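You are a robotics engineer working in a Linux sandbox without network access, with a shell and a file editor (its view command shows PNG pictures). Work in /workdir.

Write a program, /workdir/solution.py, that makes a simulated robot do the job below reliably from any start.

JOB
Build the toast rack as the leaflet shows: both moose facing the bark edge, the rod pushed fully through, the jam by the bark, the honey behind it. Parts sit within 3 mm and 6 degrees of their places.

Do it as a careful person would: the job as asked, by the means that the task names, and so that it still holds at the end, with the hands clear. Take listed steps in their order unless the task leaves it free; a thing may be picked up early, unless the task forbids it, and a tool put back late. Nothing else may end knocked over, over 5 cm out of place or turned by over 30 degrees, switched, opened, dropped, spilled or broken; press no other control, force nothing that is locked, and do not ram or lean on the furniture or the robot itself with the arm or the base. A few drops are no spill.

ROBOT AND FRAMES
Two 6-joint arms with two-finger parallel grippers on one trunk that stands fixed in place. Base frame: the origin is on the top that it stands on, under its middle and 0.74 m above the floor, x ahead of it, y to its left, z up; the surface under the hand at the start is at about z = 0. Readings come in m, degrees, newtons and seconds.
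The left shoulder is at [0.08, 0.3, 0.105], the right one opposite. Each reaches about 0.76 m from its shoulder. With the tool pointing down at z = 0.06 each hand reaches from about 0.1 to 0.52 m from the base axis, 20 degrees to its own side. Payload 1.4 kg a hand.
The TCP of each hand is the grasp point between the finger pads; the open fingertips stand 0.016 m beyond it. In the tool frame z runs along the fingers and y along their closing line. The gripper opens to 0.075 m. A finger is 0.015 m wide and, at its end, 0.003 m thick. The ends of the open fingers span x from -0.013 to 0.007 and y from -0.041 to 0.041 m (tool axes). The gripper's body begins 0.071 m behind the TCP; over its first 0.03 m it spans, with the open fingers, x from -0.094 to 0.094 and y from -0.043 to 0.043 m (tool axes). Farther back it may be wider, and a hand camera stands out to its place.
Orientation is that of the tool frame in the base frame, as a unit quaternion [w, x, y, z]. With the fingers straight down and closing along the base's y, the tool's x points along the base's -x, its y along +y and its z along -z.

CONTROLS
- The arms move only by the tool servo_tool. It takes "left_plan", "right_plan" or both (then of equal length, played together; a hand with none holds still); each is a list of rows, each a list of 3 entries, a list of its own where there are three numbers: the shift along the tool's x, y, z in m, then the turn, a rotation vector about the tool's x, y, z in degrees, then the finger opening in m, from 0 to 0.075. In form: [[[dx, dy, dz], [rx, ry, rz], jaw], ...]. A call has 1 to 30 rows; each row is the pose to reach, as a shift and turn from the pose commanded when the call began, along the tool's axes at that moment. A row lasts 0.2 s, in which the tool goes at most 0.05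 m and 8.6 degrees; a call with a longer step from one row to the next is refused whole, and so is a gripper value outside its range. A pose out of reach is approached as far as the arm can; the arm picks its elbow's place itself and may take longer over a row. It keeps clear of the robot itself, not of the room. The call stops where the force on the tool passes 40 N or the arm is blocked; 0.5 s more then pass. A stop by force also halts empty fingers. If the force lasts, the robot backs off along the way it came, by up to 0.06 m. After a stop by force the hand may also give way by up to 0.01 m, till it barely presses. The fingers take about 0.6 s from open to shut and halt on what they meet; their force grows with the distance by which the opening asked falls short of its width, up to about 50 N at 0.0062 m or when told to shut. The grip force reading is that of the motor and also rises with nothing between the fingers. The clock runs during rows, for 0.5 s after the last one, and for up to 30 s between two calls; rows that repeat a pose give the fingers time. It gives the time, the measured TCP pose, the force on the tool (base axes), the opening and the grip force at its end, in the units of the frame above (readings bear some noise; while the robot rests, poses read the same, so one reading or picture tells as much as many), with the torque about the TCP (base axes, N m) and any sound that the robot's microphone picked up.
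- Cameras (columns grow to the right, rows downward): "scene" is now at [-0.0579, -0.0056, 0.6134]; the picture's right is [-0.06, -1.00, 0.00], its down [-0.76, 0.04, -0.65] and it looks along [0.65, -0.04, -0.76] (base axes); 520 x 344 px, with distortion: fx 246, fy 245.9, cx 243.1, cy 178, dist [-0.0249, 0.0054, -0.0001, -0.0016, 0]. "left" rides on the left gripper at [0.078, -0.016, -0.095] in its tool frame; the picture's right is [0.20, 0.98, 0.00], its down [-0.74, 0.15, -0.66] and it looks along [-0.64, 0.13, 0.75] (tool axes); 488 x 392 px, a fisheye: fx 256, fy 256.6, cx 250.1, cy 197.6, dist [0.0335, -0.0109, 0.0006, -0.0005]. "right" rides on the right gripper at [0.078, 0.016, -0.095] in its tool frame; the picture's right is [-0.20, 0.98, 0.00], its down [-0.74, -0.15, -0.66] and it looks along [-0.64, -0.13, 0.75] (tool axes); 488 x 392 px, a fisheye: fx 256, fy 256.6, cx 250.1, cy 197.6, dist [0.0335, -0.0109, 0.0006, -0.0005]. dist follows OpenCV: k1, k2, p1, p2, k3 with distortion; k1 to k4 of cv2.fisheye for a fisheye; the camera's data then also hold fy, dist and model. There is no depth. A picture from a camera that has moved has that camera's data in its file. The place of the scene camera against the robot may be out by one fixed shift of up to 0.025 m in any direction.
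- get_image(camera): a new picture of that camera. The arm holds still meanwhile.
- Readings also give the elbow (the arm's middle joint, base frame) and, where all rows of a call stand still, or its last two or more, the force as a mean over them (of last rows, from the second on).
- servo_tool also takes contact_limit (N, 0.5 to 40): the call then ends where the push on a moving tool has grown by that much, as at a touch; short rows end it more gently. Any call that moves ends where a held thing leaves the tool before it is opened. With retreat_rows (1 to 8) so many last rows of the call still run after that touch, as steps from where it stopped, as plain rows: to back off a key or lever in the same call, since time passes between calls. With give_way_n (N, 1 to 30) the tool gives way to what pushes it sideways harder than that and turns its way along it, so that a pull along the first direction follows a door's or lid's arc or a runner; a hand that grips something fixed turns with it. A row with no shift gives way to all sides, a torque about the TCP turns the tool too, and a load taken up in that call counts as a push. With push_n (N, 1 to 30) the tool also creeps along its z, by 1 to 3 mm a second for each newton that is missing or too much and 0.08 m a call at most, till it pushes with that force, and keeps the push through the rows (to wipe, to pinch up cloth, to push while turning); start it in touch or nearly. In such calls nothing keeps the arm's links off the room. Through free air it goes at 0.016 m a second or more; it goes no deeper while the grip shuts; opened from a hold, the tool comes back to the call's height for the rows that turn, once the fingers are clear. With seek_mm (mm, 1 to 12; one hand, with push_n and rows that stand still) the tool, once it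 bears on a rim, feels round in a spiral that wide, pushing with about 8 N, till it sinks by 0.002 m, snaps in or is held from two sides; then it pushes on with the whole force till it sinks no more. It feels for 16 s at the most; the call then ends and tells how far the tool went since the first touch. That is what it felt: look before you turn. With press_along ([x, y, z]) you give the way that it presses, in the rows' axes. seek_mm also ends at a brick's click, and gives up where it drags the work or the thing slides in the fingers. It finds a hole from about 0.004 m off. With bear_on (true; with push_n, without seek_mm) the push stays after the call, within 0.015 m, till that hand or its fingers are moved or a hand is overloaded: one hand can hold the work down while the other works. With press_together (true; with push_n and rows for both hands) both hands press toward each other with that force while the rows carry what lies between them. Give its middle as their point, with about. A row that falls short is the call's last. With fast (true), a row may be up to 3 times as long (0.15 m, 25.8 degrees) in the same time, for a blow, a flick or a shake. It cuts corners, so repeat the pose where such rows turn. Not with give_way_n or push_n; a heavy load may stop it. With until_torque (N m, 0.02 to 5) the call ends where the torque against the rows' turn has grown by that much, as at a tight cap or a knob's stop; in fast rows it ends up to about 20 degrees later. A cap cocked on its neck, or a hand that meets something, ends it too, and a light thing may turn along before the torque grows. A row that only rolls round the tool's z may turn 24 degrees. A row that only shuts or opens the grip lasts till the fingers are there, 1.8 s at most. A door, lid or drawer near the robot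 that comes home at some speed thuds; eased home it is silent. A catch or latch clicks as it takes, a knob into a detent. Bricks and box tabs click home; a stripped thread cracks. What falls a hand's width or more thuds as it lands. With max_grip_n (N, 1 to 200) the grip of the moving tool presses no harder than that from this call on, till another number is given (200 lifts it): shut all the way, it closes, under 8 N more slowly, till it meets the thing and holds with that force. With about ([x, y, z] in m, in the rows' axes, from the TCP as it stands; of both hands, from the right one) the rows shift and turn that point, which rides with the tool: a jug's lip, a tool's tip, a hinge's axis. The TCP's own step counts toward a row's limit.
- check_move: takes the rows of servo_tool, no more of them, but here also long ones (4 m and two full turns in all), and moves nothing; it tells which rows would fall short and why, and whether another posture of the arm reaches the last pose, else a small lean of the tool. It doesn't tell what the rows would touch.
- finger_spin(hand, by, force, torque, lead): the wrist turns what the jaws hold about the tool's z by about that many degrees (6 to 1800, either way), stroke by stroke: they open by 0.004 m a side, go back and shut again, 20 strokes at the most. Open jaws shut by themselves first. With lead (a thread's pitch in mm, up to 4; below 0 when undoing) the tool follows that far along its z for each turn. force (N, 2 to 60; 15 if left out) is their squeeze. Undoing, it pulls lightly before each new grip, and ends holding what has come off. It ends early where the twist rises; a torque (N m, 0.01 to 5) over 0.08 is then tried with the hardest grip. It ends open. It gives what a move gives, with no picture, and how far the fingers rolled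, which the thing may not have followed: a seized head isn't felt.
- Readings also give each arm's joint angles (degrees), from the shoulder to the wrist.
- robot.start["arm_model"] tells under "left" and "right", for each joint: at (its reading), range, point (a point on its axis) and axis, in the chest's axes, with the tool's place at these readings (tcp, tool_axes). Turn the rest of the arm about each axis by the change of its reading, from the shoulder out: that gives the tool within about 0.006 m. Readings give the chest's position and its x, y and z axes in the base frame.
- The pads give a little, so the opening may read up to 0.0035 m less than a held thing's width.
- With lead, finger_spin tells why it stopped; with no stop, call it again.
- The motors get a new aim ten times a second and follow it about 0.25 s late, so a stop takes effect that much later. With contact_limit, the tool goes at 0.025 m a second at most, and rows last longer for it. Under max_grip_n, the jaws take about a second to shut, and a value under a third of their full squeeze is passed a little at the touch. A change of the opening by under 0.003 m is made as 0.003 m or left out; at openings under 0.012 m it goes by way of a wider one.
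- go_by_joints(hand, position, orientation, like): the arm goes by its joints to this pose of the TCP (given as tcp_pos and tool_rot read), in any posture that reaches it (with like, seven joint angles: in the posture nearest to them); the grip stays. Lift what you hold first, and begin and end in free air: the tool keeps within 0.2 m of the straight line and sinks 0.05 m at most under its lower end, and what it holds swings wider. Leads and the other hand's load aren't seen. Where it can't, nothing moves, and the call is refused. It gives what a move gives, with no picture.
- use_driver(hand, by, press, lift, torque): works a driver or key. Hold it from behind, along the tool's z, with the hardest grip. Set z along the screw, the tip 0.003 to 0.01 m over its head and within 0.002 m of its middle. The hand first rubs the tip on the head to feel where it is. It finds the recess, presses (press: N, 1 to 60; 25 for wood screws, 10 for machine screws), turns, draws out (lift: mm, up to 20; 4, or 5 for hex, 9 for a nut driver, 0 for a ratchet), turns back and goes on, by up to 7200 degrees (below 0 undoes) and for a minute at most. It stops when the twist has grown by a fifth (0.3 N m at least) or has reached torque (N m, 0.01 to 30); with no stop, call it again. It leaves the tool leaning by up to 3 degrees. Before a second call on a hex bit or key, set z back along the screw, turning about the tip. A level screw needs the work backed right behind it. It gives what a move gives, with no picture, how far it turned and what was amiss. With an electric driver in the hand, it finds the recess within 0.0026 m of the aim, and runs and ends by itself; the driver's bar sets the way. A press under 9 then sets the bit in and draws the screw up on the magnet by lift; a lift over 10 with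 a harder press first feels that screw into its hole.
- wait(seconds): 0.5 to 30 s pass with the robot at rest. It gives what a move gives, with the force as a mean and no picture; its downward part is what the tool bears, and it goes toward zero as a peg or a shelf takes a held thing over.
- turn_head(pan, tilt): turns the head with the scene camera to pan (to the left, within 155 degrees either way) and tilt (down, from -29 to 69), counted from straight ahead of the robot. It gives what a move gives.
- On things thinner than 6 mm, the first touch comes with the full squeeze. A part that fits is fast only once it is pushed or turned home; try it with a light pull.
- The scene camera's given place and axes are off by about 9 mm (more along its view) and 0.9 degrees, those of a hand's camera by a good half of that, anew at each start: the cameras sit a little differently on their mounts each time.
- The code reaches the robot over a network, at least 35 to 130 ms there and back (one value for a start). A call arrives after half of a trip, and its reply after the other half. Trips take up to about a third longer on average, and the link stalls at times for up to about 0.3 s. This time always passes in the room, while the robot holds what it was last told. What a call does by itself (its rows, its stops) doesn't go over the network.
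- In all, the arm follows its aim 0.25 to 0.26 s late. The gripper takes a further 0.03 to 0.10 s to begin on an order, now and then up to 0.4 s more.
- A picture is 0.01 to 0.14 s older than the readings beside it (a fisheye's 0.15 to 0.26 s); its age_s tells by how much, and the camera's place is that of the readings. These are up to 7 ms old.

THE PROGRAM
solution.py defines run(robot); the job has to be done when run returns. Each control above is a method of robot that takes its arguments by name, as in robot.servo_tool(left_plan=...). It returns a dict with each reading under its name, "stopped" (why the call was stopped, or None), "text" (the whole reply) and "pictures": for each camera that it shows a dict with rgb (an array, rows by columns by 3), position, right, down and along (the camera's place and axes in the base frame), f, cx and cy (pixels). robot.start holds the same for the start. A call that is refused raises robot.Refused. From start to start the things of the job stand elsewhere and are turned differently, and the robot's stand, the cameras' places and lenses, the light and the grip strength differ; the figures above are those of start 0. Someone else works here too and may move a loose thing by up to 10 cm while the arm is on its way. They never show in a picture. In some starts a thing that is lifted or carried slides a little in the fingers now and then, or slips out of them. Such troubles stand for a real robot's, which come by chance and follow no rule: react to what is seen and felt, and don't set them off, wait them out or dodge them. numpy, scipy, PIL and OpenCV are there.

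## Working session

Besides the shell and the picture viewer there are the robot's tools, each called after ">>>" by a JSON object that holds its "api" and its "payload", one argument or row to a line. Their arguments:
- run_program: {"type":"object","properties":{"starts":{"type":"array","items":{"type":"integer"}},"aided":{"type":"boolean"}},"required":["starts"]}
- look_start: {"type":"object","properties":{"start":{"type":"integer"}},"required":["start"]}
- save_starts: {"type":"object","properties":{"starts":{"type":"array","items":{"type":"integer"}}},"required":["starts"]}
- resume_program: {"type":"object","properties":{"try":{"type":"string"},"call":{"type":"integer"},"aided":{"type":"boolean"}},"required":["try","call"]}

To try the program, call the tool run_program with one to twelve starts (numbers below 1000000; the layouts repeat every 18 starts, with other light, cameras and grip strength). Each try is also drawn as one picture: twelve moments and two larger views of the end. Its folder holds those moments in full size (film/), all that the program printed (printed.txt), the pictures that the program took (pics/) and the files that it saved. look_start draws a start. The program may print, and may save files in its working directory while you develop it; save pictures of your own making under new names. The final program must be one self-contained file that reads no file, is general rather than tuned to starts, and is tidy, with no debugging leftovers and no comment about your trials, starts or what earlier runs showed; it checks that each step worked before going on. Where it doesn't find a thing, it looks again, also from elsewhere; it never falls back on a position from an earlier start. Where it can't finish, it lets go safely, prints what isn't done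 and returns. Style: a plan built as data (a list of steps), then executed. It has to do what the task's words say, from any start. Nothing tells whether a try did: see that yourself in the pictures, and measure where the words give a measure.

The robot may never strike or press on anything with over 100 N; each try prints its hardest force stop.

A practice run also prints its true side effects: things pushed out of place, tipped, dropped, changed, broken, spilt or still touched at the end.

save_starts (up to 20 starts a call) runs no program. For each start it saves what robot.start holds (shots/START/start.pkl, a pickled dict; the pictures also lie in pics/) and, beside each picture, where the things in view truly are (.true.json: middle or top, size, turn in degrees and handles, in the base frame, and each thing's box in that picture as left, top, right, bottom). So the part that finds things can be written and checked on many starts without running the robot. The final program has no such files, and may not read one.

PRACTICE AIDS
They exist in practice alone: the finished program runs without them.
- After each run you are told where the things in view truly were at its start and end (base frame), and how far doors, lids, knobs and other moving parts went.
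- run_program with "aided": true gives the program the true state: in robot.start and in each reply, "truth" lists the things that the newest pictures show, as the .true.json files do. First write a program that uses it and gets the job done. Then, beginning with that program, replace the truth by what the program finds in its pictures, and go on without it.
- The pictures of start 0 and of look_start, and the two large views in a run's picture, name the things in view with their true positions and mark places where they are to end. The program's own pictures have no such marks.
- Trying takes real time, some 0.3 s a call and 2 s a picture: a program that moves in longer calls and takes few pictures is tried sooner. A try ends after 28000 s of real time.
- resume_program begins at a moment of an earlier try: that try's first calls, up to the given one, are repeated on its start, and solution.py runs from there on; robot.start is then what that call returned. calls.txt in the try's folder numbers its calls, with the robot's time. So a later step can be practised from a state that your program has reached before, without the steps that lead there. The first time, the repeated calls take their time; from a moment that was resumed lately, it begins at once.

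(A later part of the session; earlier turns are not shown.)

```bash
cd /workdir; cat src/j_build.py src/k_run.py src/z_dev.py
```

```text
# ---------------------------------------------------------------- building

# The slants of the views of the rod in front of its hole, and their headings from the block's: first from behind, then over the bark.
ROD_VIEWS = [((20, 48), (150, 235)), ((5, 30), (-55, 30)), ((32, 48), (-55, 30)), ((65, 85), (-55, 30))]


class Builder(Planner):
    """Does the steps of the leaflet; a step that is done already is passed over."""

    def standing_in(self, slot):
        return [name for name, shape in PARTS.items() if shape is LINE_UP[slot] and self.stands(name, Place("block", SLOTS[slot]))]

    def fit_panel(self, slot):
        """Sets a panel into a slot, counted from the wells; of two alike it takes the one in hand, a fallen one, or the farther one."""
        if self.standing_in(slot):
            return
        goals, fitted = [Place("block", SLOTS[slot])], sum(map(self.standing_in, range(len(SLOTS))), [])
        loose = [name for name, shape in PARTS.items() if shape is LINE_UP[slot] and name not in fitted]
        loose.sort(key=lambda name: (self.belief.things[name].parent in PACKING, -norm(self.offset(name, Place("block", SLOTS[3]))[:3])))
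        name, grip = next(filter(self.holder, loose), None), None
        if not name:
            options = [(name, *self.choose_grip(name, goals)) for name in loose]
            name, merit, grip = max(options, key=lambda option: min(option[1], 0.35) + (option[1] > 0 and not self.belief.things[option[0]].parent))
            grip = grip if merit > 0 else None
        grip = self.fetch(name, goals, grip)
        self.insert(grip.hand, grip.place)

    def fit_jar(self, name):
        if not self.stands(name, well_of(name)):
            grip = self.fetch(name, [well_of(name)])
            self.insert(grip.hand, grip.place)

    def rod_depth(self):
        return self.offset("rod", rod_at(0))[2]

    def rod_in_holes(self):
        """Tells whether the rod lies in the line of the holes, with its point past the first."""
        ends = apply(inv(self.pose_at(ROD_HOME)) @ self.belief.pose("rod"), [(0, 0, 0), (0, 0, ROD_LENGTH)])
        return self.rod_depth() > 0 and norm(ends[:, :2], axis=1).max() < 5

    def thread_rod(self):
        """Takes the rod by its knob and feeds it through the holes until the panels carry it."""
        if self.rod_in_holes() and not self.holder("rod"):
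            return
        belief, grip = self.belief, self.fetch("rod", [rod_at(-15), rod_at(115)])
        hand, other, roll = grip.hand, other_hand(grip.hand), inv(rod_at(-15).local) @ grip.place.local
        aim = lambda depth: self.pose_at(rod_at(depth)) @ roll
        tool = lambda depth: self.carrying(hand, aim(depth))
        ends = self.standing_in(len(SLOTS) - 1) + self.standing_in(0)
        rack = ["block", ends[0]]
        for insist in (True, False):
            self.make_way(hand)
            self.travel(hand, self.way_out(hand, tool(-25)))
            self.doubt_hold(hand, 2)
            self.look(hand, "rod")
            self.slide(hand, tool(-20), speed=40)
            target, yaw = aim(ROD_LENGTH - 40)[:3, 3], yaw_of(belief.pose("block"))
            self.stroke, seen = self.arms[hand].joints(np.array([tool(-5)])), []
            for slant, heading in ROD_VIEWS:
                for _ in self.views(other, target, 1, distance=(180, 330), slant=slant, heading=np.add(heading, yaw)):
                    seen += self.look(other, *rack, "rod")
            self.stroke = []
            note("helper", seen)
            if not insist or "rod" in seen and set(rack) & set(seen):
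                break
            self.expect("block")
            self.check_hold(hand)
        for _ in range(7):
            self.slide(hand, tool(-6), speed=20, contact_limit=10)
            self.look(other, *rack, "rod")
            miss = to_twist(inv(aim(ROD_LENGTH - 6)) @ belief.pose("rod") @ shift(z=ROD_LENGTH))
            note("rod", miss * (1, 1, 1, 57.3, 57.3, 57.3))
            if within(miss, (1.2, 1.2, 4), (0.8, 0.8, 10)):
                break
        for depth in (20, 50, 82, 115):
            self.make_way(hand)
            self.slide(hand, tool(depth), speed=20, contact_limit=10)
            self.look(hand, "block")
            note("rod", depth, self.rod_depth(), self.reply[hand + "_ft_force"])
            shoved = aim(0)[:3, 2] @ self.reply[hand + "_ft_force"] < -3.5 and not all(map(self.confirm, ends))
            if shoved or self.rod_depth() < depth - 6:
                self.missing.update(self.standing_in(len(SLOTS) - 1 - int(np.clip(round(self.rod_depth() / PITCH), 0, 4))))
                self.missing.update(["block", *ends] * shoved)
                self.make_way(hand)
                self.slide(hand, tool(-20), speed=30)
                self.doubt_hold(hand, 3)
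                belief.loosen("block", 2 * JOLT)
                raise Trouble("the rod caught on a panel")
        self.make_way(hand)
        belief.put("rod", "block", rod_at(self.rod_depth()).local, spread((0.7, 0.7, 2), (0.7, 0.7, 0.1)))
        self.release(hand)
        seen = self.look(hand, "rod")
        note("left", seen, self.offset("rod", ROD_HOME) * (1, 1, 1, 57.3, 57.3, 57.3))
        if not seen:
            self.locate("rod")
        if not self.rod_in_holes():
            raise Trouble("the rod missed the holes")

    def push_rod(self):
        """Pushes the knob home with shut fingers, and measures from the side what is left."""
        belief, tips, extra = self.belief, hand_balls("left", 0), 6.0
        side, lean = combinations((0, 90, 180, 270), range(5, 55, 5))
        poses = turn("y", 90 - lean) @ turn("z", side) @ shift(z=-12)
        points = apply(poses, tips[tips[:, 3] == 0, :3])
        lead = np.where(norm(points[..., :2], axis=-1) < 9, points[..., 2], -99).max(1)
        pushes = Grips(shift(z=-KNOB_LENGTH - lead - 8) @ poses, 1 - np.abs(lean - 30) / 200, 0.0, 0.0)
        for _ in range(4):
            if self.rod_depth() > ROD_LENGTH - 1.6:
                return
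            merits = self.rate("rod", [self.pose_at(rod_at(depth)) for depth in (self.rod_depth(), ROD_LENGTH + 8)], pushes, 0.0) * pushes.likes
            if merits.max() <= 0:
                raise Trouble("no hand reaches the knob")
            which, roll, number = best_of(merits)
            hand, tool = HANDS[which], lambda depth: self.pose_at(rod_at(depth)) @ AROUND[roll] @ pushes.poses[number]
            self.make_way(hand)
            self.travel(hand, self.way_out(hand, tool(self.rod_depth()), 0.0), 0.0)
            self.look(hand, "block", "rod")
            self.slide(hand, tool(self.rod_depth()), speed=40)
            self.look(hand, "block")
            self.slide(hand, tool(self.rod_depth() + 4), tool(ROD_LENGTH + 8 + extra), speed=20, contact_limit=10)
            note("push", extra, to_twist(inv(tool(ROD_LENGTH + 8)) @ belief.pose(hand))[:3] @ pushes.poses[number, :3, :3].T)
            self.slide(hand, tool(ROD_LENGTH - 8), speed=40)
            self.withdraw(hand)
            belief.loosen("block", JOLT)
            belief.put("rod", "block", ROD_HOME.local, spread((0.7, 0.7, 4), (0.5, 0.5, 0.1)))
            yaw, seen = yaw_of(belief.pose("block")), []
            for _ in self.views(hand, self.pose_at(ROD_HOME)[:3, 3], 2, distance=(130, 260), slant=(20, 70), heading=(yaw, yaw + 45)):
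                seen += self.look(hand, "block", "rod")
                note("pushed", seen, self.offset("rod", ROD_HOME) * (1, 1, 1, 57.3, 57.3, 57.3))
            if "rod" not in seen:
                self.expect("rod")
            belief.things["rod"].local = belief.things["rod"].local @ shift(z=min(ROD_LENGTH - self.rod_depth(), 0))
            extra += np.clip(ROD_LENGTH - self.rod_depth() - 0.6, 0, 2.5)
        if self.rod_depth() < ROD_LENGTH - 2.5:
            raise Trouble("the rod stands out")

    def inspect(self):
        """Looks the finished rack over from several sides."""
        target, seen = self.belief.middle("block") + (0, 0, 40), []
        for name in PARTS:
            self.belief.loosen(name, spread(0.7, (1, 1, 0.5)))
        for hand in HANDS:
            for _ in self.views(hand, target, 2, distance=(200, 340), slant=(25, 65)):
                seen += self.snap(hand, "block", *PARTS)
        note("inspect", {name: seen.count(name) for name in PARTS})
        for name in PARTS:
            if name not in seen and PARTS[name] not in LINE_UP[1:-1]:
                self.expect(name)
        if not (all(map(self.standing_in, range(len(SLOTS)))) and all(self.stands(name, well_of(name)) for name in JARS)
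                and self.stands("rod", ROD_HOME)):
            raise Trouble("a part is off its place")

    def clear_hands(self):
        for hand in HANDS:
            if not self.parked[hand]:
                self.withdraw(hand)
                self.stand_by(hand)

    def recover(self, trouble):
        """Draws both hands out of any tight spot after a step has failed, and gives up a grip that led nowhere."""
        self.stroke = []
        for hand in self.calibrated:
            with suppress(NoWay):
                self.withdraw(hand)
        if self.grip and isinstance(trouble, NoWay):
            self.grip = self.grip._replace(place=None)
            for hand in (*HANDS, HANDS[0]):
                with suppress(NoWay):
                    self.stand_by(hand)

    def give_up(self):
        """Sets down whatever is held and takes the hands away."""
        for hand in HANDS * 3:
            with suppress(Trouble, self.robot.Refused):
                if self.held[hand]:
                    self.put_down(hand)
        with suppress(Trouble, self.robot.Refused):
            self.clear_hands()


# ---------------------------------------------------------------- the plan

Step = namedtuple("Step", "words action arguments")

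PLAN = [
    Step("find the block", Builder.prepare, ()),
    Step("find the parts", Builder.find_parts, ()),
    Step("set a moose into slot 1, facing the bark", Builder.fit_panel, (0,)),
    Step("set a small fir into slot 2", Builder.fit_panel, (1,)),
    Step("set a small fir into slot 6", Builder.fit_panel, (5,)),
    Step("set a medium fir into slot 3", Builder.fit_panel, (2,)),
    Step("set a medium fir into slot 5", Builder.fit_panel, (4,)),
    Step("set the tall fir into slot 4", Builder.fit_panel, (3,)),
    Step("set a moose into slot 7, facing the bark", Builder.fit_panel, (6,)),
    Step("thread the rod through the panels", Builder.thread_rod, ()),
    Step("push the rod home", Builder.push_rod, ()),
    Step("set the jam into the well by the bark", Builder.fit_jar, ("jam",)),
    Step("set the honey into the well behind it", Builder.fit_jar, ("honey",)),
    Step("look the rack over", Builder.inspect, ()),
    Step("take the hands away", Builder.clear_hands, ()),
]

# The work is given up after so many setbacks in all, or of one kind.
SETBACKS, REPEATS = 18, 6


def run(robot):
    """Works through the plan, and through it again after each setback."""
    builder, reached, setback, counts = Builder(robot), 0, None, Counter()
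    while sum(counts.values()) < SETBACKS and counts[str(setback)] < REPEATS:
        try:
            if setback:
                builder.recover(setback)
            for number, step in enumerate(PLAN):
                reached = number if number > 1 or reached < 2 else reached
                step.action(builder, *step.arguments)
            print("The toast rack is built.")
            return
        except (Trouble, robot.Refused, LookupError, ValueError) as trouble:
            setback = trouble
            counts[str(trouble)] += 1
            print(f"Setback at '{PLAN[reached].words}': {trouble}")
    builder.give_up()
    print("Not done:", "; ".join(step.words for step in PLAN[reached:]))

# ================================================================ DEV ONLY
import pickle as _pk, time as _time, traceback as _tb, zlib as _z
np.set_printoptions(precision=1, suppress=True, linewidth=200)
FORCE_CORNER = 0; DROPS = {}; UNTIL = None
_LOG = []; _EV = []; _JOB = []; _T0 = _time.process_time(); _ARM = []
class _Rec:
    def __init__(s, robot): s._r = robot; s.start = robot.start; s.Refused = robot.Refused; _LOG.append(('start', {}, robot.start))
    def __getattr__(s, name):
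        def call(**k):
            r = getattr(s._r, name)(**k); _LOG.append((name, k, r))
            if r.get('stopped') or any('out of reach' in a for a in r): note('STOP', (r.get('stopped') or '')[15:75], [a for a in r if 'reach' in a])
            return r
        return call
def note(*a):
    t = ' '.join(str(np.round(x, 2)) if isinstance(x, float) else str(x) for x in a); _EV.append(dict(kind='note', n=len(_LOG) - 1, text=t))
_print = print
def print(*a): note(*a); _print(len(_LOG) - 1, *a)
say = print
_pi = Picture.__init__
def _pinit(s, *a): _pi(s, *a); s.n = len(_LOG) - 1
Picture.__init__ = _pinit
_fo = fit_outline; _last = {}
def fit_outline(picture, shape, pose, cov, visible, guess=None):
    f = _fo(picture, shape, pose, cov, visible, guess); now = pose @ from_twist(f.twist)
    o = visible(picture.outline(shape, now), f.twist); d = dict(fit=tuple(f), pose=now, maha=f.twist @ np.linalg.solve(cov, f.twist), sd=np.sqrt(np.diag(cov)))
    if len(o.points):
        px, n = picture.trace(o, now); off, found = picture.edges(px, n, o.tones, 2.0); d.update(px=px.astype('f4'), off=off.astype('f4'), found=found)
    _last.clear(); _last.update(d); return f
_ob = Belief.observe
def _observe(s, picture, name, *a, **k):
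    ok = _ob(s, picture, name, *a, **k); _EV.append(dict(_last, kind='fit', n=len(_LOG) - 1, pic=picture.n, hand=picture.hand, name=name, ok=ok, joints=picture.joints, gap=picture.gaps, trial=s is not _JOB[0].belief,
        poses={t: s.pose(t) for t in [name, *HANDS]})); return ok
Belief.observe = _observe
def _state(j):
    b = j.belief; shapes = {id(v): k for k, v in globals().items() if isinstance(v, Solid)}
    th = {n: (t.parent, t.local, n if n in JARS else shapes.get(id(t.shape)), t.rows) for n, t in b.things.items()}
    keep = {k: v for k, v in j.__dict__.items() if k not in ('robot', 'arms', 'belief', 'album', 'reply', 'rng', 'grip')}
    g = getattr(j, 'grip', None)
    return _pk.loads(_pk.dumps(dict(things=th, cov=b.cov, errors=b.errors, joints=b.joints, attrs=keep, grip=g and (*g[:4], g.place and tuple(g.place)), start={k: _START[0][k] for k in ('arm_model', 'chest position')})))
def _dump(j, tag): _pk.dump(_state(j), open(f'cp_{tag}_{len(_LOG) - 1}.pkl', 'wb'))
_fl = Finder.fit_loose
def _fit_loose(j, name, near):
    cv = j.close_views; pictures = cv(near, 3, distance=(200, 380)); j.close_views = lambda *a, **k: pictures
    e = dict(kind='loose', n=len(_LOG) - 1, name=name, near=near, pics=[(p.n, p.hand, p.joints, p.gaps) for p in pictures]); del j.close_views; e['state'] = _state(j); _EV.append(e)
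    j.close_views = lambda *a, **k: pictures
    try: e['ok'] = _fl(j, name, near)
    finally: del j.close_views
    e['pose'] = j.belief.pose(name) if e['ok'] else None
    note('loose', name, near, e['ok'], *([j.belief.middle(name), e['pose'][:3, 1], e['pose'][:3, 2], j.belief.things[name].parent] if e['ok'] else [])); return e['ok']
Finder.fit_loose = _fit_loose
def _save():
    job = _JOB[0] if _JOB else None
    state = dict(errors=job.belief.errors, poses={t: job.belief.pose(t) for t in job.belief.things}) if job else {}
    _pk.dump(dict(log=_LOG, ev=_EV, state=state), open('log.pkl', 'wb')); _print('cpu', round(_time.process_time() - _T0), 'calls', len(_LOG), 'time', round(max(e[2].get('time', 0) for e in _LOG)))
_START = []; _bi = Builder.__init__
def _binit(j, robot):
    _JOB.append(j)
    if '_CP' not in globals(): _START.append(robot.start); return _bi(j, robot)
    S = _pk.loads(_CP); _START.append(S['start']); j.stroke = []; j.last_seen = {}; j.missing = set(); j.calibrated = set(HANDS); j.surveyed = set(HANDS); S['attrs'].pop('floor', 0)
    j.__dict__.update(S['attrs']); j.robot = robot; j.album = deque(maxlen=20); j.rng = np.random.default_rng(0)
    g = S.get('grip'); j.misgrips = deque(maxlen=6); j.grip = g and Grip(*g[:3], g[3] if len(g) > 4 else 32.0, g[-1] and Place(*g[-1]))
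    j.arms = {h: Arm(S['start'], h) for h in HANDS}; b = j.belief = Belief(j.arms); b.cov, b.errors, b.joints = S['cov'], S['errors'], S['joints']
    b.things = {n: Thing(p, l, JARS.get(s) or globals().get(s or ''), r) for n, (p, l, s, r) in S['things'].items()}; j.missing |= PARTS.keys() - b.things.keys(); j.moved = True; j.rest()
Builder.__init__ = _binit
class _Halt(Exception): pass
def _wrap(number, step):
    def action(j, *a):
        n = len(_LOG); _ARM[:] = [number]; step.action(j, *a)
        if len(_LOG) > n: _dump(j, f'step{number}')
        if number == UNTIL: raise _Halt
    return step._replace(action=action)
PLAN = [_wrap(*e) for e in enumerate(PLAN)]
_lw = Handler.lower; _lowered = []
def _lower(j, hand, place, aside, corner):
    name = j.held[hand]
    if FORCE_CORNER and name not in JARS and not corner: corner = j.free_corner(hand, place, 0)
    _lw(j, hand, place, aside, corner)
Handler.lower = _lower
_rec = Builder.recover
def _recover(j, t): _dump(j, 'trouble'); _rec(j, t)
Builder.recover = _recover
_fw = Motion.follow
def _follow(j, hand, joints, **options):
    """DROPS: step number -> share of the carry after which the fingers let go."""
    import sys
    if j.held[hand] and _ARM and _ARM[0] in DROPS and sys._getframe(1).f_code.co_name == 'travel':
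        k = max(1, int(len(joints) * DROPS.pop(_ARM[0]))); name, j.held[hand] = j.held[hand], None
        _fw(j, hand, joints[:k]); j.set_gap(hand, j.gap[hand] + 14); j.robot.wait(seconds=1.0); j.set_gap(hand, 0.0); j.held[hand] = name; say('DROP', name, j.belief.middle(name)); j.read(j.reply)
    return _fw(j, hand, joints, **options)
Motion.follow = _follow
_run = run
def run(robot):
    try: (globals().get('experiment') or _run)(_Rec(robot))
    except _Halt: pass
    except Exception: _print(_tb.format_exc()[-1500:])
    finally: _save()
```

```bash
cd /workdir; cat src/h_hold.py; cat t47.py
```

```text
# ---------------------------------------------------------------- taking and leaving

UP = np.array([0.0, 0.0, 1.0])
LIFT, SEATED = 22.0, 7.0

# How far a push may have shifted the block or a board.
JOLT = spread((1, 1, 0), (0, 0, 0.4))

# The tries at a slot or well: whether a tab leads with one corner, and how far across its slot it is moved.
TRIES = [(False, 0), (False, 0), (True, 0), (True, 0), (True, 0.9), (True, -0.9), (False, 0), (True, 1.8), (True, -1.8)]

# How a tab that has one corner in its slot is brought upright: the corner's depth, its way past the slot's end, and the tilt.
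UPRIGHTING = [(4.5, 3, 10), (8.5, 3, 10), (10, 2.5, 5), (12, 1.5, 0), (TAB_DEPTH + 2, 0, 0)]

# A hand's pose in a thing's frame, the thing's width, the opening of the coming fingers, and the place that the grip leads to.
Grip = namedtuple("Grip", "hand pose width gap place", defaults=(None,))


def leaving_gap(width):
    return width + 7


def between_pads(gap):
    """Points that the shutting fingers pass."""
    return np.array([(x, y, z) for x, z in ((2, 13), (-6, 9), (4, 0), (-16, 0), (-8, -15), (-30, -15)) for y in np.arange(-gap / 2, gap / 2 + 1, 4)])


class Handler(Finder):
    """Takes things up, passes them from hand to hand, sets them into their places and lets them go."""

    def __init__(self, robot):
        super().__init__(robot)
        self.grip, self.misgrips = None, deque(maxlen=6)

    def holder(self, name):
        return next((hand for hand in HANDS if self.held[hand] == name), None)

    def margins(self, hand, name, pose, grips, gap, sink=0.0):
        """How well each grip suits a thing at a pose, from 1 for roomy to 0 for not at all; the fingers may sink onto what is below."""
        arm, tools = self.arms[hand], pose @ grips @ shift(z=-sink)
        joints, balls = arm.joints(tools), hand_balls(hand, gap)
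        parked = self.arms[other_hand(hand)].joints(self.parking(other_hand(hand)))
        margins = (np.minimum(self.leeway(hand, joints), self.leeway(hand, arm.joints(shift(z=LIFT) @ tools))) - 2.5) / 10
        usable = np.flatnonzero(margins > 0)
        for some in (usable[k:k + 300] for k in range(0, len(usable), 300)):
            own = PARTS[name].distance(apply(grips[some], balls[:, :3])) - balls[:, 3]
            room = np.minimum(self.clearance(hand, joints[some], gap, but=[name], stances=[parked]), own[:, balls[:, 3] > 0].min(1))
            free = (own.min(1) > 1) & (self.belief.distance(apply(tools[some], between_pads(gap)), [name]).min(1) > 0)
            margins[some] = np.minimum(margins[some], np.where(free, (room - 1.5) / 6, 0))
        for tool in self.misgrips:
            margins *= 1 - 0.97 * np.exp(-norm(to_twist(inv(tool) @ tools) / spread(15, 25), axis=1) ** 4)
        return np.clip(margins, 0, 1) * (1 - np.abs(tools[:, 2, 1]) / 4 - (1 + tools[:, 2, 2]) / 10)

    def room_at(self, hand, pose):
        """Tells whether a hand has room to bring what it holds to a pose, and to let it go."""
        name = self.held[hand]
        return self.margins(hand, name, pose, inv(self.belief.things[name].local)[None], leaving_gap(self.grip.width))[0] > 0

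    def way_out(self, hand, tool, gap=None, room=18.0):
        """The pose, up or back from a tight spot and if need be leaning, at which the hand has room to travel."""
        arm, lengths, best = self.arms[hand], np.arange(0, 130, 5.0), (-np.inf, tool)
        for way, lean in product((UP, unit(UP - tool[:3, 2]), -tool[:3, 2], unit(-tool[:3, 2] * (1, 1, 0.3))), (0, -0.2, 0.2)):
            tools = frame(origin=way * lengths[:, None]) @ tool @ turn("y", lean * lengths)
            joints = arm.joints(tools)
            count = np.cumprod(self.leeway(hand, joints) > 0.5).sum()
            if count:
                rooms = self.clearance(hand, joints[:count], gap)
                least = np.minimum.accumulate(np.minimum(rooms, 7))
                merits = np.minimum(rooms, room) + least - lengths[:count] / 60 + way[2] - 15 * abs(lean)
                merits[least < min(rooms[0], 4) - 2.5] = -np.inf
                best = max(best, (merits.max(), tools[merits.argmax()]), key=lambda entry: entry[0])
        return best[1]

    def withdraw(self, hand):
        self.slide(hand, self.way_out(hand, self.belief.pose(hand)), speed=50)

    def expect(self, name):
        """Looks for a thing from elsewhere after it did not show, and gives the step up if it has moved."""
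        if not self.locate(name):
            raise Trouble(f"the {name} was not where it had been")

    def off_grip(self, name, grip):
        """The twist from a grip on a thing to where its hand is."""
        return to_twist(inv(self.belief.pose(name) @ grip.pose) @ self.belief.pose(grip.hand))

    def reach(self, name, grip, insist):
        """Brings the open fingers around a thing by eye; if it insists on seeing the thing and does not, it backs off."""
        belief, hand, gap = self.belief, grip.hand, grip.gap
        self.make_way(hand)
        self.travel(hand, self.way_out(hand, belief.pose(name) @ grip.pose, gap), gap)
        seen = self.look(hand, name)
        note("before", seen)
        for _ in range(3):
            if insist and not seen:
                self.withdraw(hand)
                return False
            self.slide(hand, belief.pose(name) @ grip.pose, speed=25, contact_limit=15)
            seen = self.look(hand, name)
            note("at", seen, self.off_grip(name, grip) * (1, 1, 1, 57.3, 57.3, 57.3))
            if (seen or not insist) and within(self.off_grip(name, grip), (3, 1.5, 3), 1.5):
                break
        return True

    def grasp(self, name, grip):
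        """Shuts the fingers on a thing, which then rides on the hand; a grip that fails is avoided at the next try."""
        belief, hand = self.belief, grip.hand
        self.misgrips.append(belief.pose(name) @ grip.pose)
        if not self.reach(name, grip, insist=not self.holder(name)):
            self.expect(name)
            self.reach(name, grip, insist=False)
        if norm(self.off_grip(name, grip)[:3]) < 9:
            self.set_gap(hand, 0.0)
        note("shut", self.gap[hand])
        if not grip.width - 5 < self.gap[hand] < grip.width + 3:
            self.set_gap(hand, grip.gap)
            self.missing |= {name} - set(self.held.values())
            raise Trouble(f"the fingers missed the {name}")
        self.misgrips.clear()
        tool = grip.pose @ from_twist(self.off_grip(name, grip) * (1, 0, 1, 0, 1, 0))
        belief.put(name, hand, inv(tool), spread((0.7, 0.25, 0.7), (0.3, 0.7, 0.3)), about=tool)
        self.held[hand], self.grip = name, grip

    def take(self, name, grip):
        """Grips a thing and lifts it out of its place."""
        axis, loose = self.belief.pose(name)[:3, 2], not self.belief.things[name].parent
        self.grasp(name, grip)
        self.slide(grip.hand, frame(origin=(axis if axis[2] > 0.9 else UP) * LIFT) @ self.belief.pose(grip.hand), speed=25)
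        if loose:
            self.withdraw(grip.hand)

    def hand_over(self, name, meeting, grip):
        """Holds a thing out at the given pose of the tool, for the other hand to take."""
        giver = self.holder(name)
        self.make_way(giver)
        self.travel(giver, meeting)
        self.doubt_hold(giver, 3)
        self.look(giver, name)
        self.grasp(name, grip)
        self.release(giver)
        self.stand_by(giver)
        self.check_hold(grip.hand)

    def release(self, hand):
        """Opens the fingers a little and draws the hand away."""
        self.held[hand] = None
        self.set_gap(hand, leaving_gap(self.gap[hand] + 0.8))
        self.withdraw(hand)

    def doubt_hold(self, hand, scale):
        """Allows that what a hand holds has slid or swung between the fingers."""
        name = self.held[hand]
        self.belief.loosen(name, scale * spread((1.0, 0.1, 1.0), (0.1, 1.5, 0.1)), inv(self.belief.things[name].local))

    def carrying(self, hand, pose):
        """The tool's pose when what it holds is at a pose."""
        return pose @ inv(self.belief.things[self.held[hand]].local)

    def come_over(self, hand, place):
        """Carries what is held to above a place, and looks at both; tells whether it saw what is held."""
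        name = self.held[hand]
        for insist in (True, False):
            self.make_way(hand)
            self.travel(hand, self.way_out(hand, self.carrying(hand, self.pose_at(place) @ shift(z=LIFT))))
            self.doubt_hold(hand, 1)
            seen = self.look(hand, place.parent, name)
            note("way in", seen)
            if place.parent in seen or not insist:
                return name in seen
            self.expect(place.parent)

    def insert(self, hand, place):
        """Lowers what is held into a slot or well, lets it go there, and makes sure that it stands."""
        belief, name = self.belief, self.held[hand]
        unsure = not self.come_over(hand, place)
        for attempt, (tilted, aside) in enumerate(TRIES):
            if unsure:
                self.check_hold(hand)
                self.come_over(hand, place)
            self.lower(hand, place, aside, corner=self.free_corner(hand, place, attempt) if tilted and name not in JARS else 0)
            if name in JARS and SEATED < self.offset(name, place)[2] < WELL_DEPTH + 3:
                self.seek(hand, -UP, 5)
            height = self.offset(name, place)[2]
            note("height", height)
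            if height < SEATED:
                break
            self.slide(hand, shift(z=TAB_DEPTH + 10 - min(height, TAB_DEPTH)) @ belief.pose(hand), speed=25)
            belief.loosen(place.parent, JOLT / 2)
            unsure = attempt % 2 == 0 or height < TAB_DEPTH - 1
        else:
            self.grip = self.grip._replace(place=None)
            self.missing.add(place.parent)
            raise Trouble(f"the {name} did not go in")
        belief.put(name, place.parent, place.local, spread((0.5, 0.5, 2), (1.5, 1, 0.7)))
        self.release(hand)
        seen = self.look(hand, name)
        note("placed", name, seen, self.offset(name, place) * (1, 1, 1, 57.3, 57.3, 57.3))
        if attempt or not seen or not self.stands(name, place):
            belief.put(name, place.parent, place.local, spread((0.5, 0.5, 2), (1.5, 1, 0.7)))
            self.locate(name)
        if not self.stands(name, place):
            raise Trouble(f"the {name} does not stand right")

    def stands(self, name, place):
        """Tells whether a thing is believed to be at a place, at any turn that looks the same; nothing can stand too deep."""
        if name not in self.belief.things or self.holder(name):
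            return False
        offsets = to_twist(inv(self.pose_at(place) @ KINDS[PARTS[name]].turns) @ self.belief.pose(name))
        if name != "rod":
            offsets[:, 2] = np.maximum(offsets[:, 2], 0)
        return within(offsets, 3, (5, 5, 5.5)).any()

    def hold_up(self, hand):
        """Raises what a hand holds above all that stands near."""
        self.withdraw(hand)
        pose = self.belief.pose(hand)
        steps = self.rng.uniform((-70, -70, 190 - pose[2, 3], -40), (70, 70, 250 - pose[2, 3], 40), (300, 4))
        steps = steps[np.argsort(norm(steps * (1, 1, 0, 2), axis=1))]
        self.travel_to_first(hand, shift(*steps[:, :3].T) @ pose @ turn("y", steps[:, 3]))

    def hold_out(self, hand):
        """Brings what a hand holds toward the middle, where the other hand can get all round it."""
        swing, out, up, lean = self.rng.uniform((10, 260, 190, 0), (45, 380, 260, 50), (300, 4)).T
        self.make_way(hand)
        self.travel_to_first(hand, self.from_base(hand, -swing, out, up, lean))

    def travel_to_first(self, hand, tools):
        """Goes to the first of many poses that has room."""
        joints = self.arms[hand].joints(tools)
        roomy = (k for k in np.flatnonzero(self.leeway(hand, joints) > 7) if self.clearance(hand, joints[[k]])[0] > 20)
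        for k in islice(roomy, 5):
            with suppress(NoWay):
                return self.travel(hand, tools[k])

    def check_hold(self, hand):
        """Holds a thing up for the other camera to see how it sits in the fingers, and gives the grip up if it no longer serves."""
        belief, name, other = self.belief, self.held[hand], other_hand(hand)
        for present, count in ((self.hold_up, 2), (self.hold_out, 3), (self.hold_out, 3)):
            present(hand)
            self.look(hand)
            across, pictures = belief.pose(hand)[:3, 1], []
            x, y, _ = across * np.sign(across @ (belief.middle(name) - self.arms[other].base))
            heading = np.degrees(np.arctan2(y, x))
            for _ in self.views(other, belief.middle(name), count, pictures, distance=(170, 320), slant=(45, 90), heading=(heading - 50, heading + 50)):
                self.look(other)
            found = len(pictures) > 1 and self.fit_best(name, pictures, held_guesses(belief, pictures, name))
            note("second opinion", found, len(pictures), to_twist(self.grip.pose @ belief.things[name].local) * (1, 1, 1, 57.3, 57.3, 57.3))
            if found:
                break
        self.make_way(hand)
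        if self.grip.place and not within(self.off_grip(name, self.grip), 4, 4) and not self.room_at(hand, self.pose_at(self.grip.place)):
            self.grip = self.grip._replace(place=None)
            raise Trouble(f"the {name} has slid in the fingers")

    def put_down(self, hand, place=None):
        """Lowers what a hand holds onto the table, at a place or else turned any way on a free patch, and opens the fingers."""
        belief, name = self.belief, self.held[hand]
        lowest = lambda: apply(belief.pose(name), PARTS[name].corners)[:, 2].min()
        self.make_way(hand)
        if place:
            self.travel(hand, self.carrying(hand, shift(z=LIFT) @ self.pose_at(place)))
        else:
            x, y, yaw = self.rng.uniform((120, -280, -180), (420, 400, 180), (2000, 3)).T
            patches = shift(x, y + belief.pose("block")[1, 3], LIFT + 3 - lowest()) @ turn("z", yaw)
            self.travel_to_first(hand, patches @ shift(*-belief.middle(name)[:2]) @ belief.pose(hand))
        self.slide(hand, shift(z=-lowest() - 2) @ belief.pose(hand), speed=25, contact_limit=8)
        belief.put(name, None, belief.pose(name), spread(3, 3))
        self.missing.add(name)
        self.release(hand)

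    def free_corner(self, hand, place, attempt):
        """Which corner of a tab to lead with: each in turn, as far as there is room to tilt, and else none."""
        room = lambda corner: self.room_at(hand, self.pose_at(place) @ shift(z=10) @ turn("y", 10 * corner))
        return next((corner for corner in ((1, -1) if attempt % 2 else (-1, 1)) if room(corner)), 0)

    def lower(self, hand, place, aside, corner):
        """Lines a foot up over its hole and lowers it until it bears: straight, or one corner first and then upright."""
        belief, name = self.belief, self.held[hand]
        foot = shift(corner * TAB_WIDTH / 2, 0, PARTS[name].corners[:, 2].min())
        tolerance = spread((1.0, 1.0, 2.5), (2.5, 2.5, 20)) if name in JARS else spread((1.5 if corner else 0.6, 0.5, 2.5), (1.2, 1.0, 0.7))

        def aim(depth, outward=-4.5, tilt=10.0):
            return self.pose_at(place) @ shift(corner * outward, aside, TAB_DEPTH - depth) @ foot @ turn("y", corner * tilt)

        tool = lambda *where: self.carrying(hand, aim(*where) @ inv(foot))
        miss = lambda depth: to_twist(inv(aim(depth)) @ belief.pose(name) @ foot)
        for _ in range(4):
            free = self.slide(hand, tool(-4), speed=40, contact_limit=20)
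            self.look(hand, place.parent)
            note("hover", corner, aside, miss(-4) * (1, 1, 1, 57.3, 57.3, 57.3))
            if norm(miss(-4) / tolerance, np.inf) < 1 or not free and norm(miss(-4)[:3]) > 10:
                break
        if norm(miss(-4) / tolerance, np.inf) > 5:
            return
        self.slide(hand, tool(1), tool(4.5 if corner else TAB_DEPTH + 2), speed=12, contact_limit=8)
        note("down", -miss(0)[2], self.reply[hand + "_ft_force"])
        if corner and miss(0)[2] < -2:
            self.slide(hand, *(tool(*where) for where in UPRIGHTING), speed=15, contact_limit=14)
            note("upright", self.offset(name, place) * (1, 1, 1, 57.3, 57.3, 57.3), self.reply[hand + "_ft_force"])
        if 2.5 < self.offset(name, place)[2] < TAB_DEPTH - 3:
            self.slide(hand, tool(TAB_DEPTH + 2, 0, 0), speed=12, contact_limit=8)
            note("onward", self.offset(name, place) * (1, 1, 1, 57.3, 57.3, 57.3), self.reply[hand + "_ft_force"])
from t8 import *
from multiprocessing import Pool
def one(a):
    x,y,kind=a; j=make(7); b=j.belief
    for h in HANDS: j.stand_by(h)
    name='first medium fir' if kind!='jar' else 'jam'
    if kind=='post': P=shift(16,58,57)@turn('z',-177)@turn('x',-8)@shift(z=-42)
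    elif kind=='jar': P=shift(x,y,21.5)@turn('z',30)@turn('x',90)
    else: P=shift(x,y,3)@turn('z',40)@turn('x',90)@shift(z=-42)
    b.put(name,None,P,spread(.1,.1))
    m,g=j.choose_grip(name,[Place('block',SLOTS[4])] if kind!='jar' else [well_of('jam')])
    j.missing={name}; pics=j.close_views(b.middle(name),3,distance=(200,380))
    return x,y,kind,round(m,4),g.hand,len(pics)
if __name__=='__main__':
    jobs=[(16,58,'post')]+[(x,y,k) for k in ('fir','jar') for x,y in ((-40,150),(10,150),(10,-150),(60,100),(60,180),(60,-120),(100,0),(100,80),(100,-100))]
    with Pool(2) as p:
        for r in p.imap(one,jobs): print(*r,flush=True)
    j=make(7); print(j.arms['left'].low,j.arms['left'].high)
```

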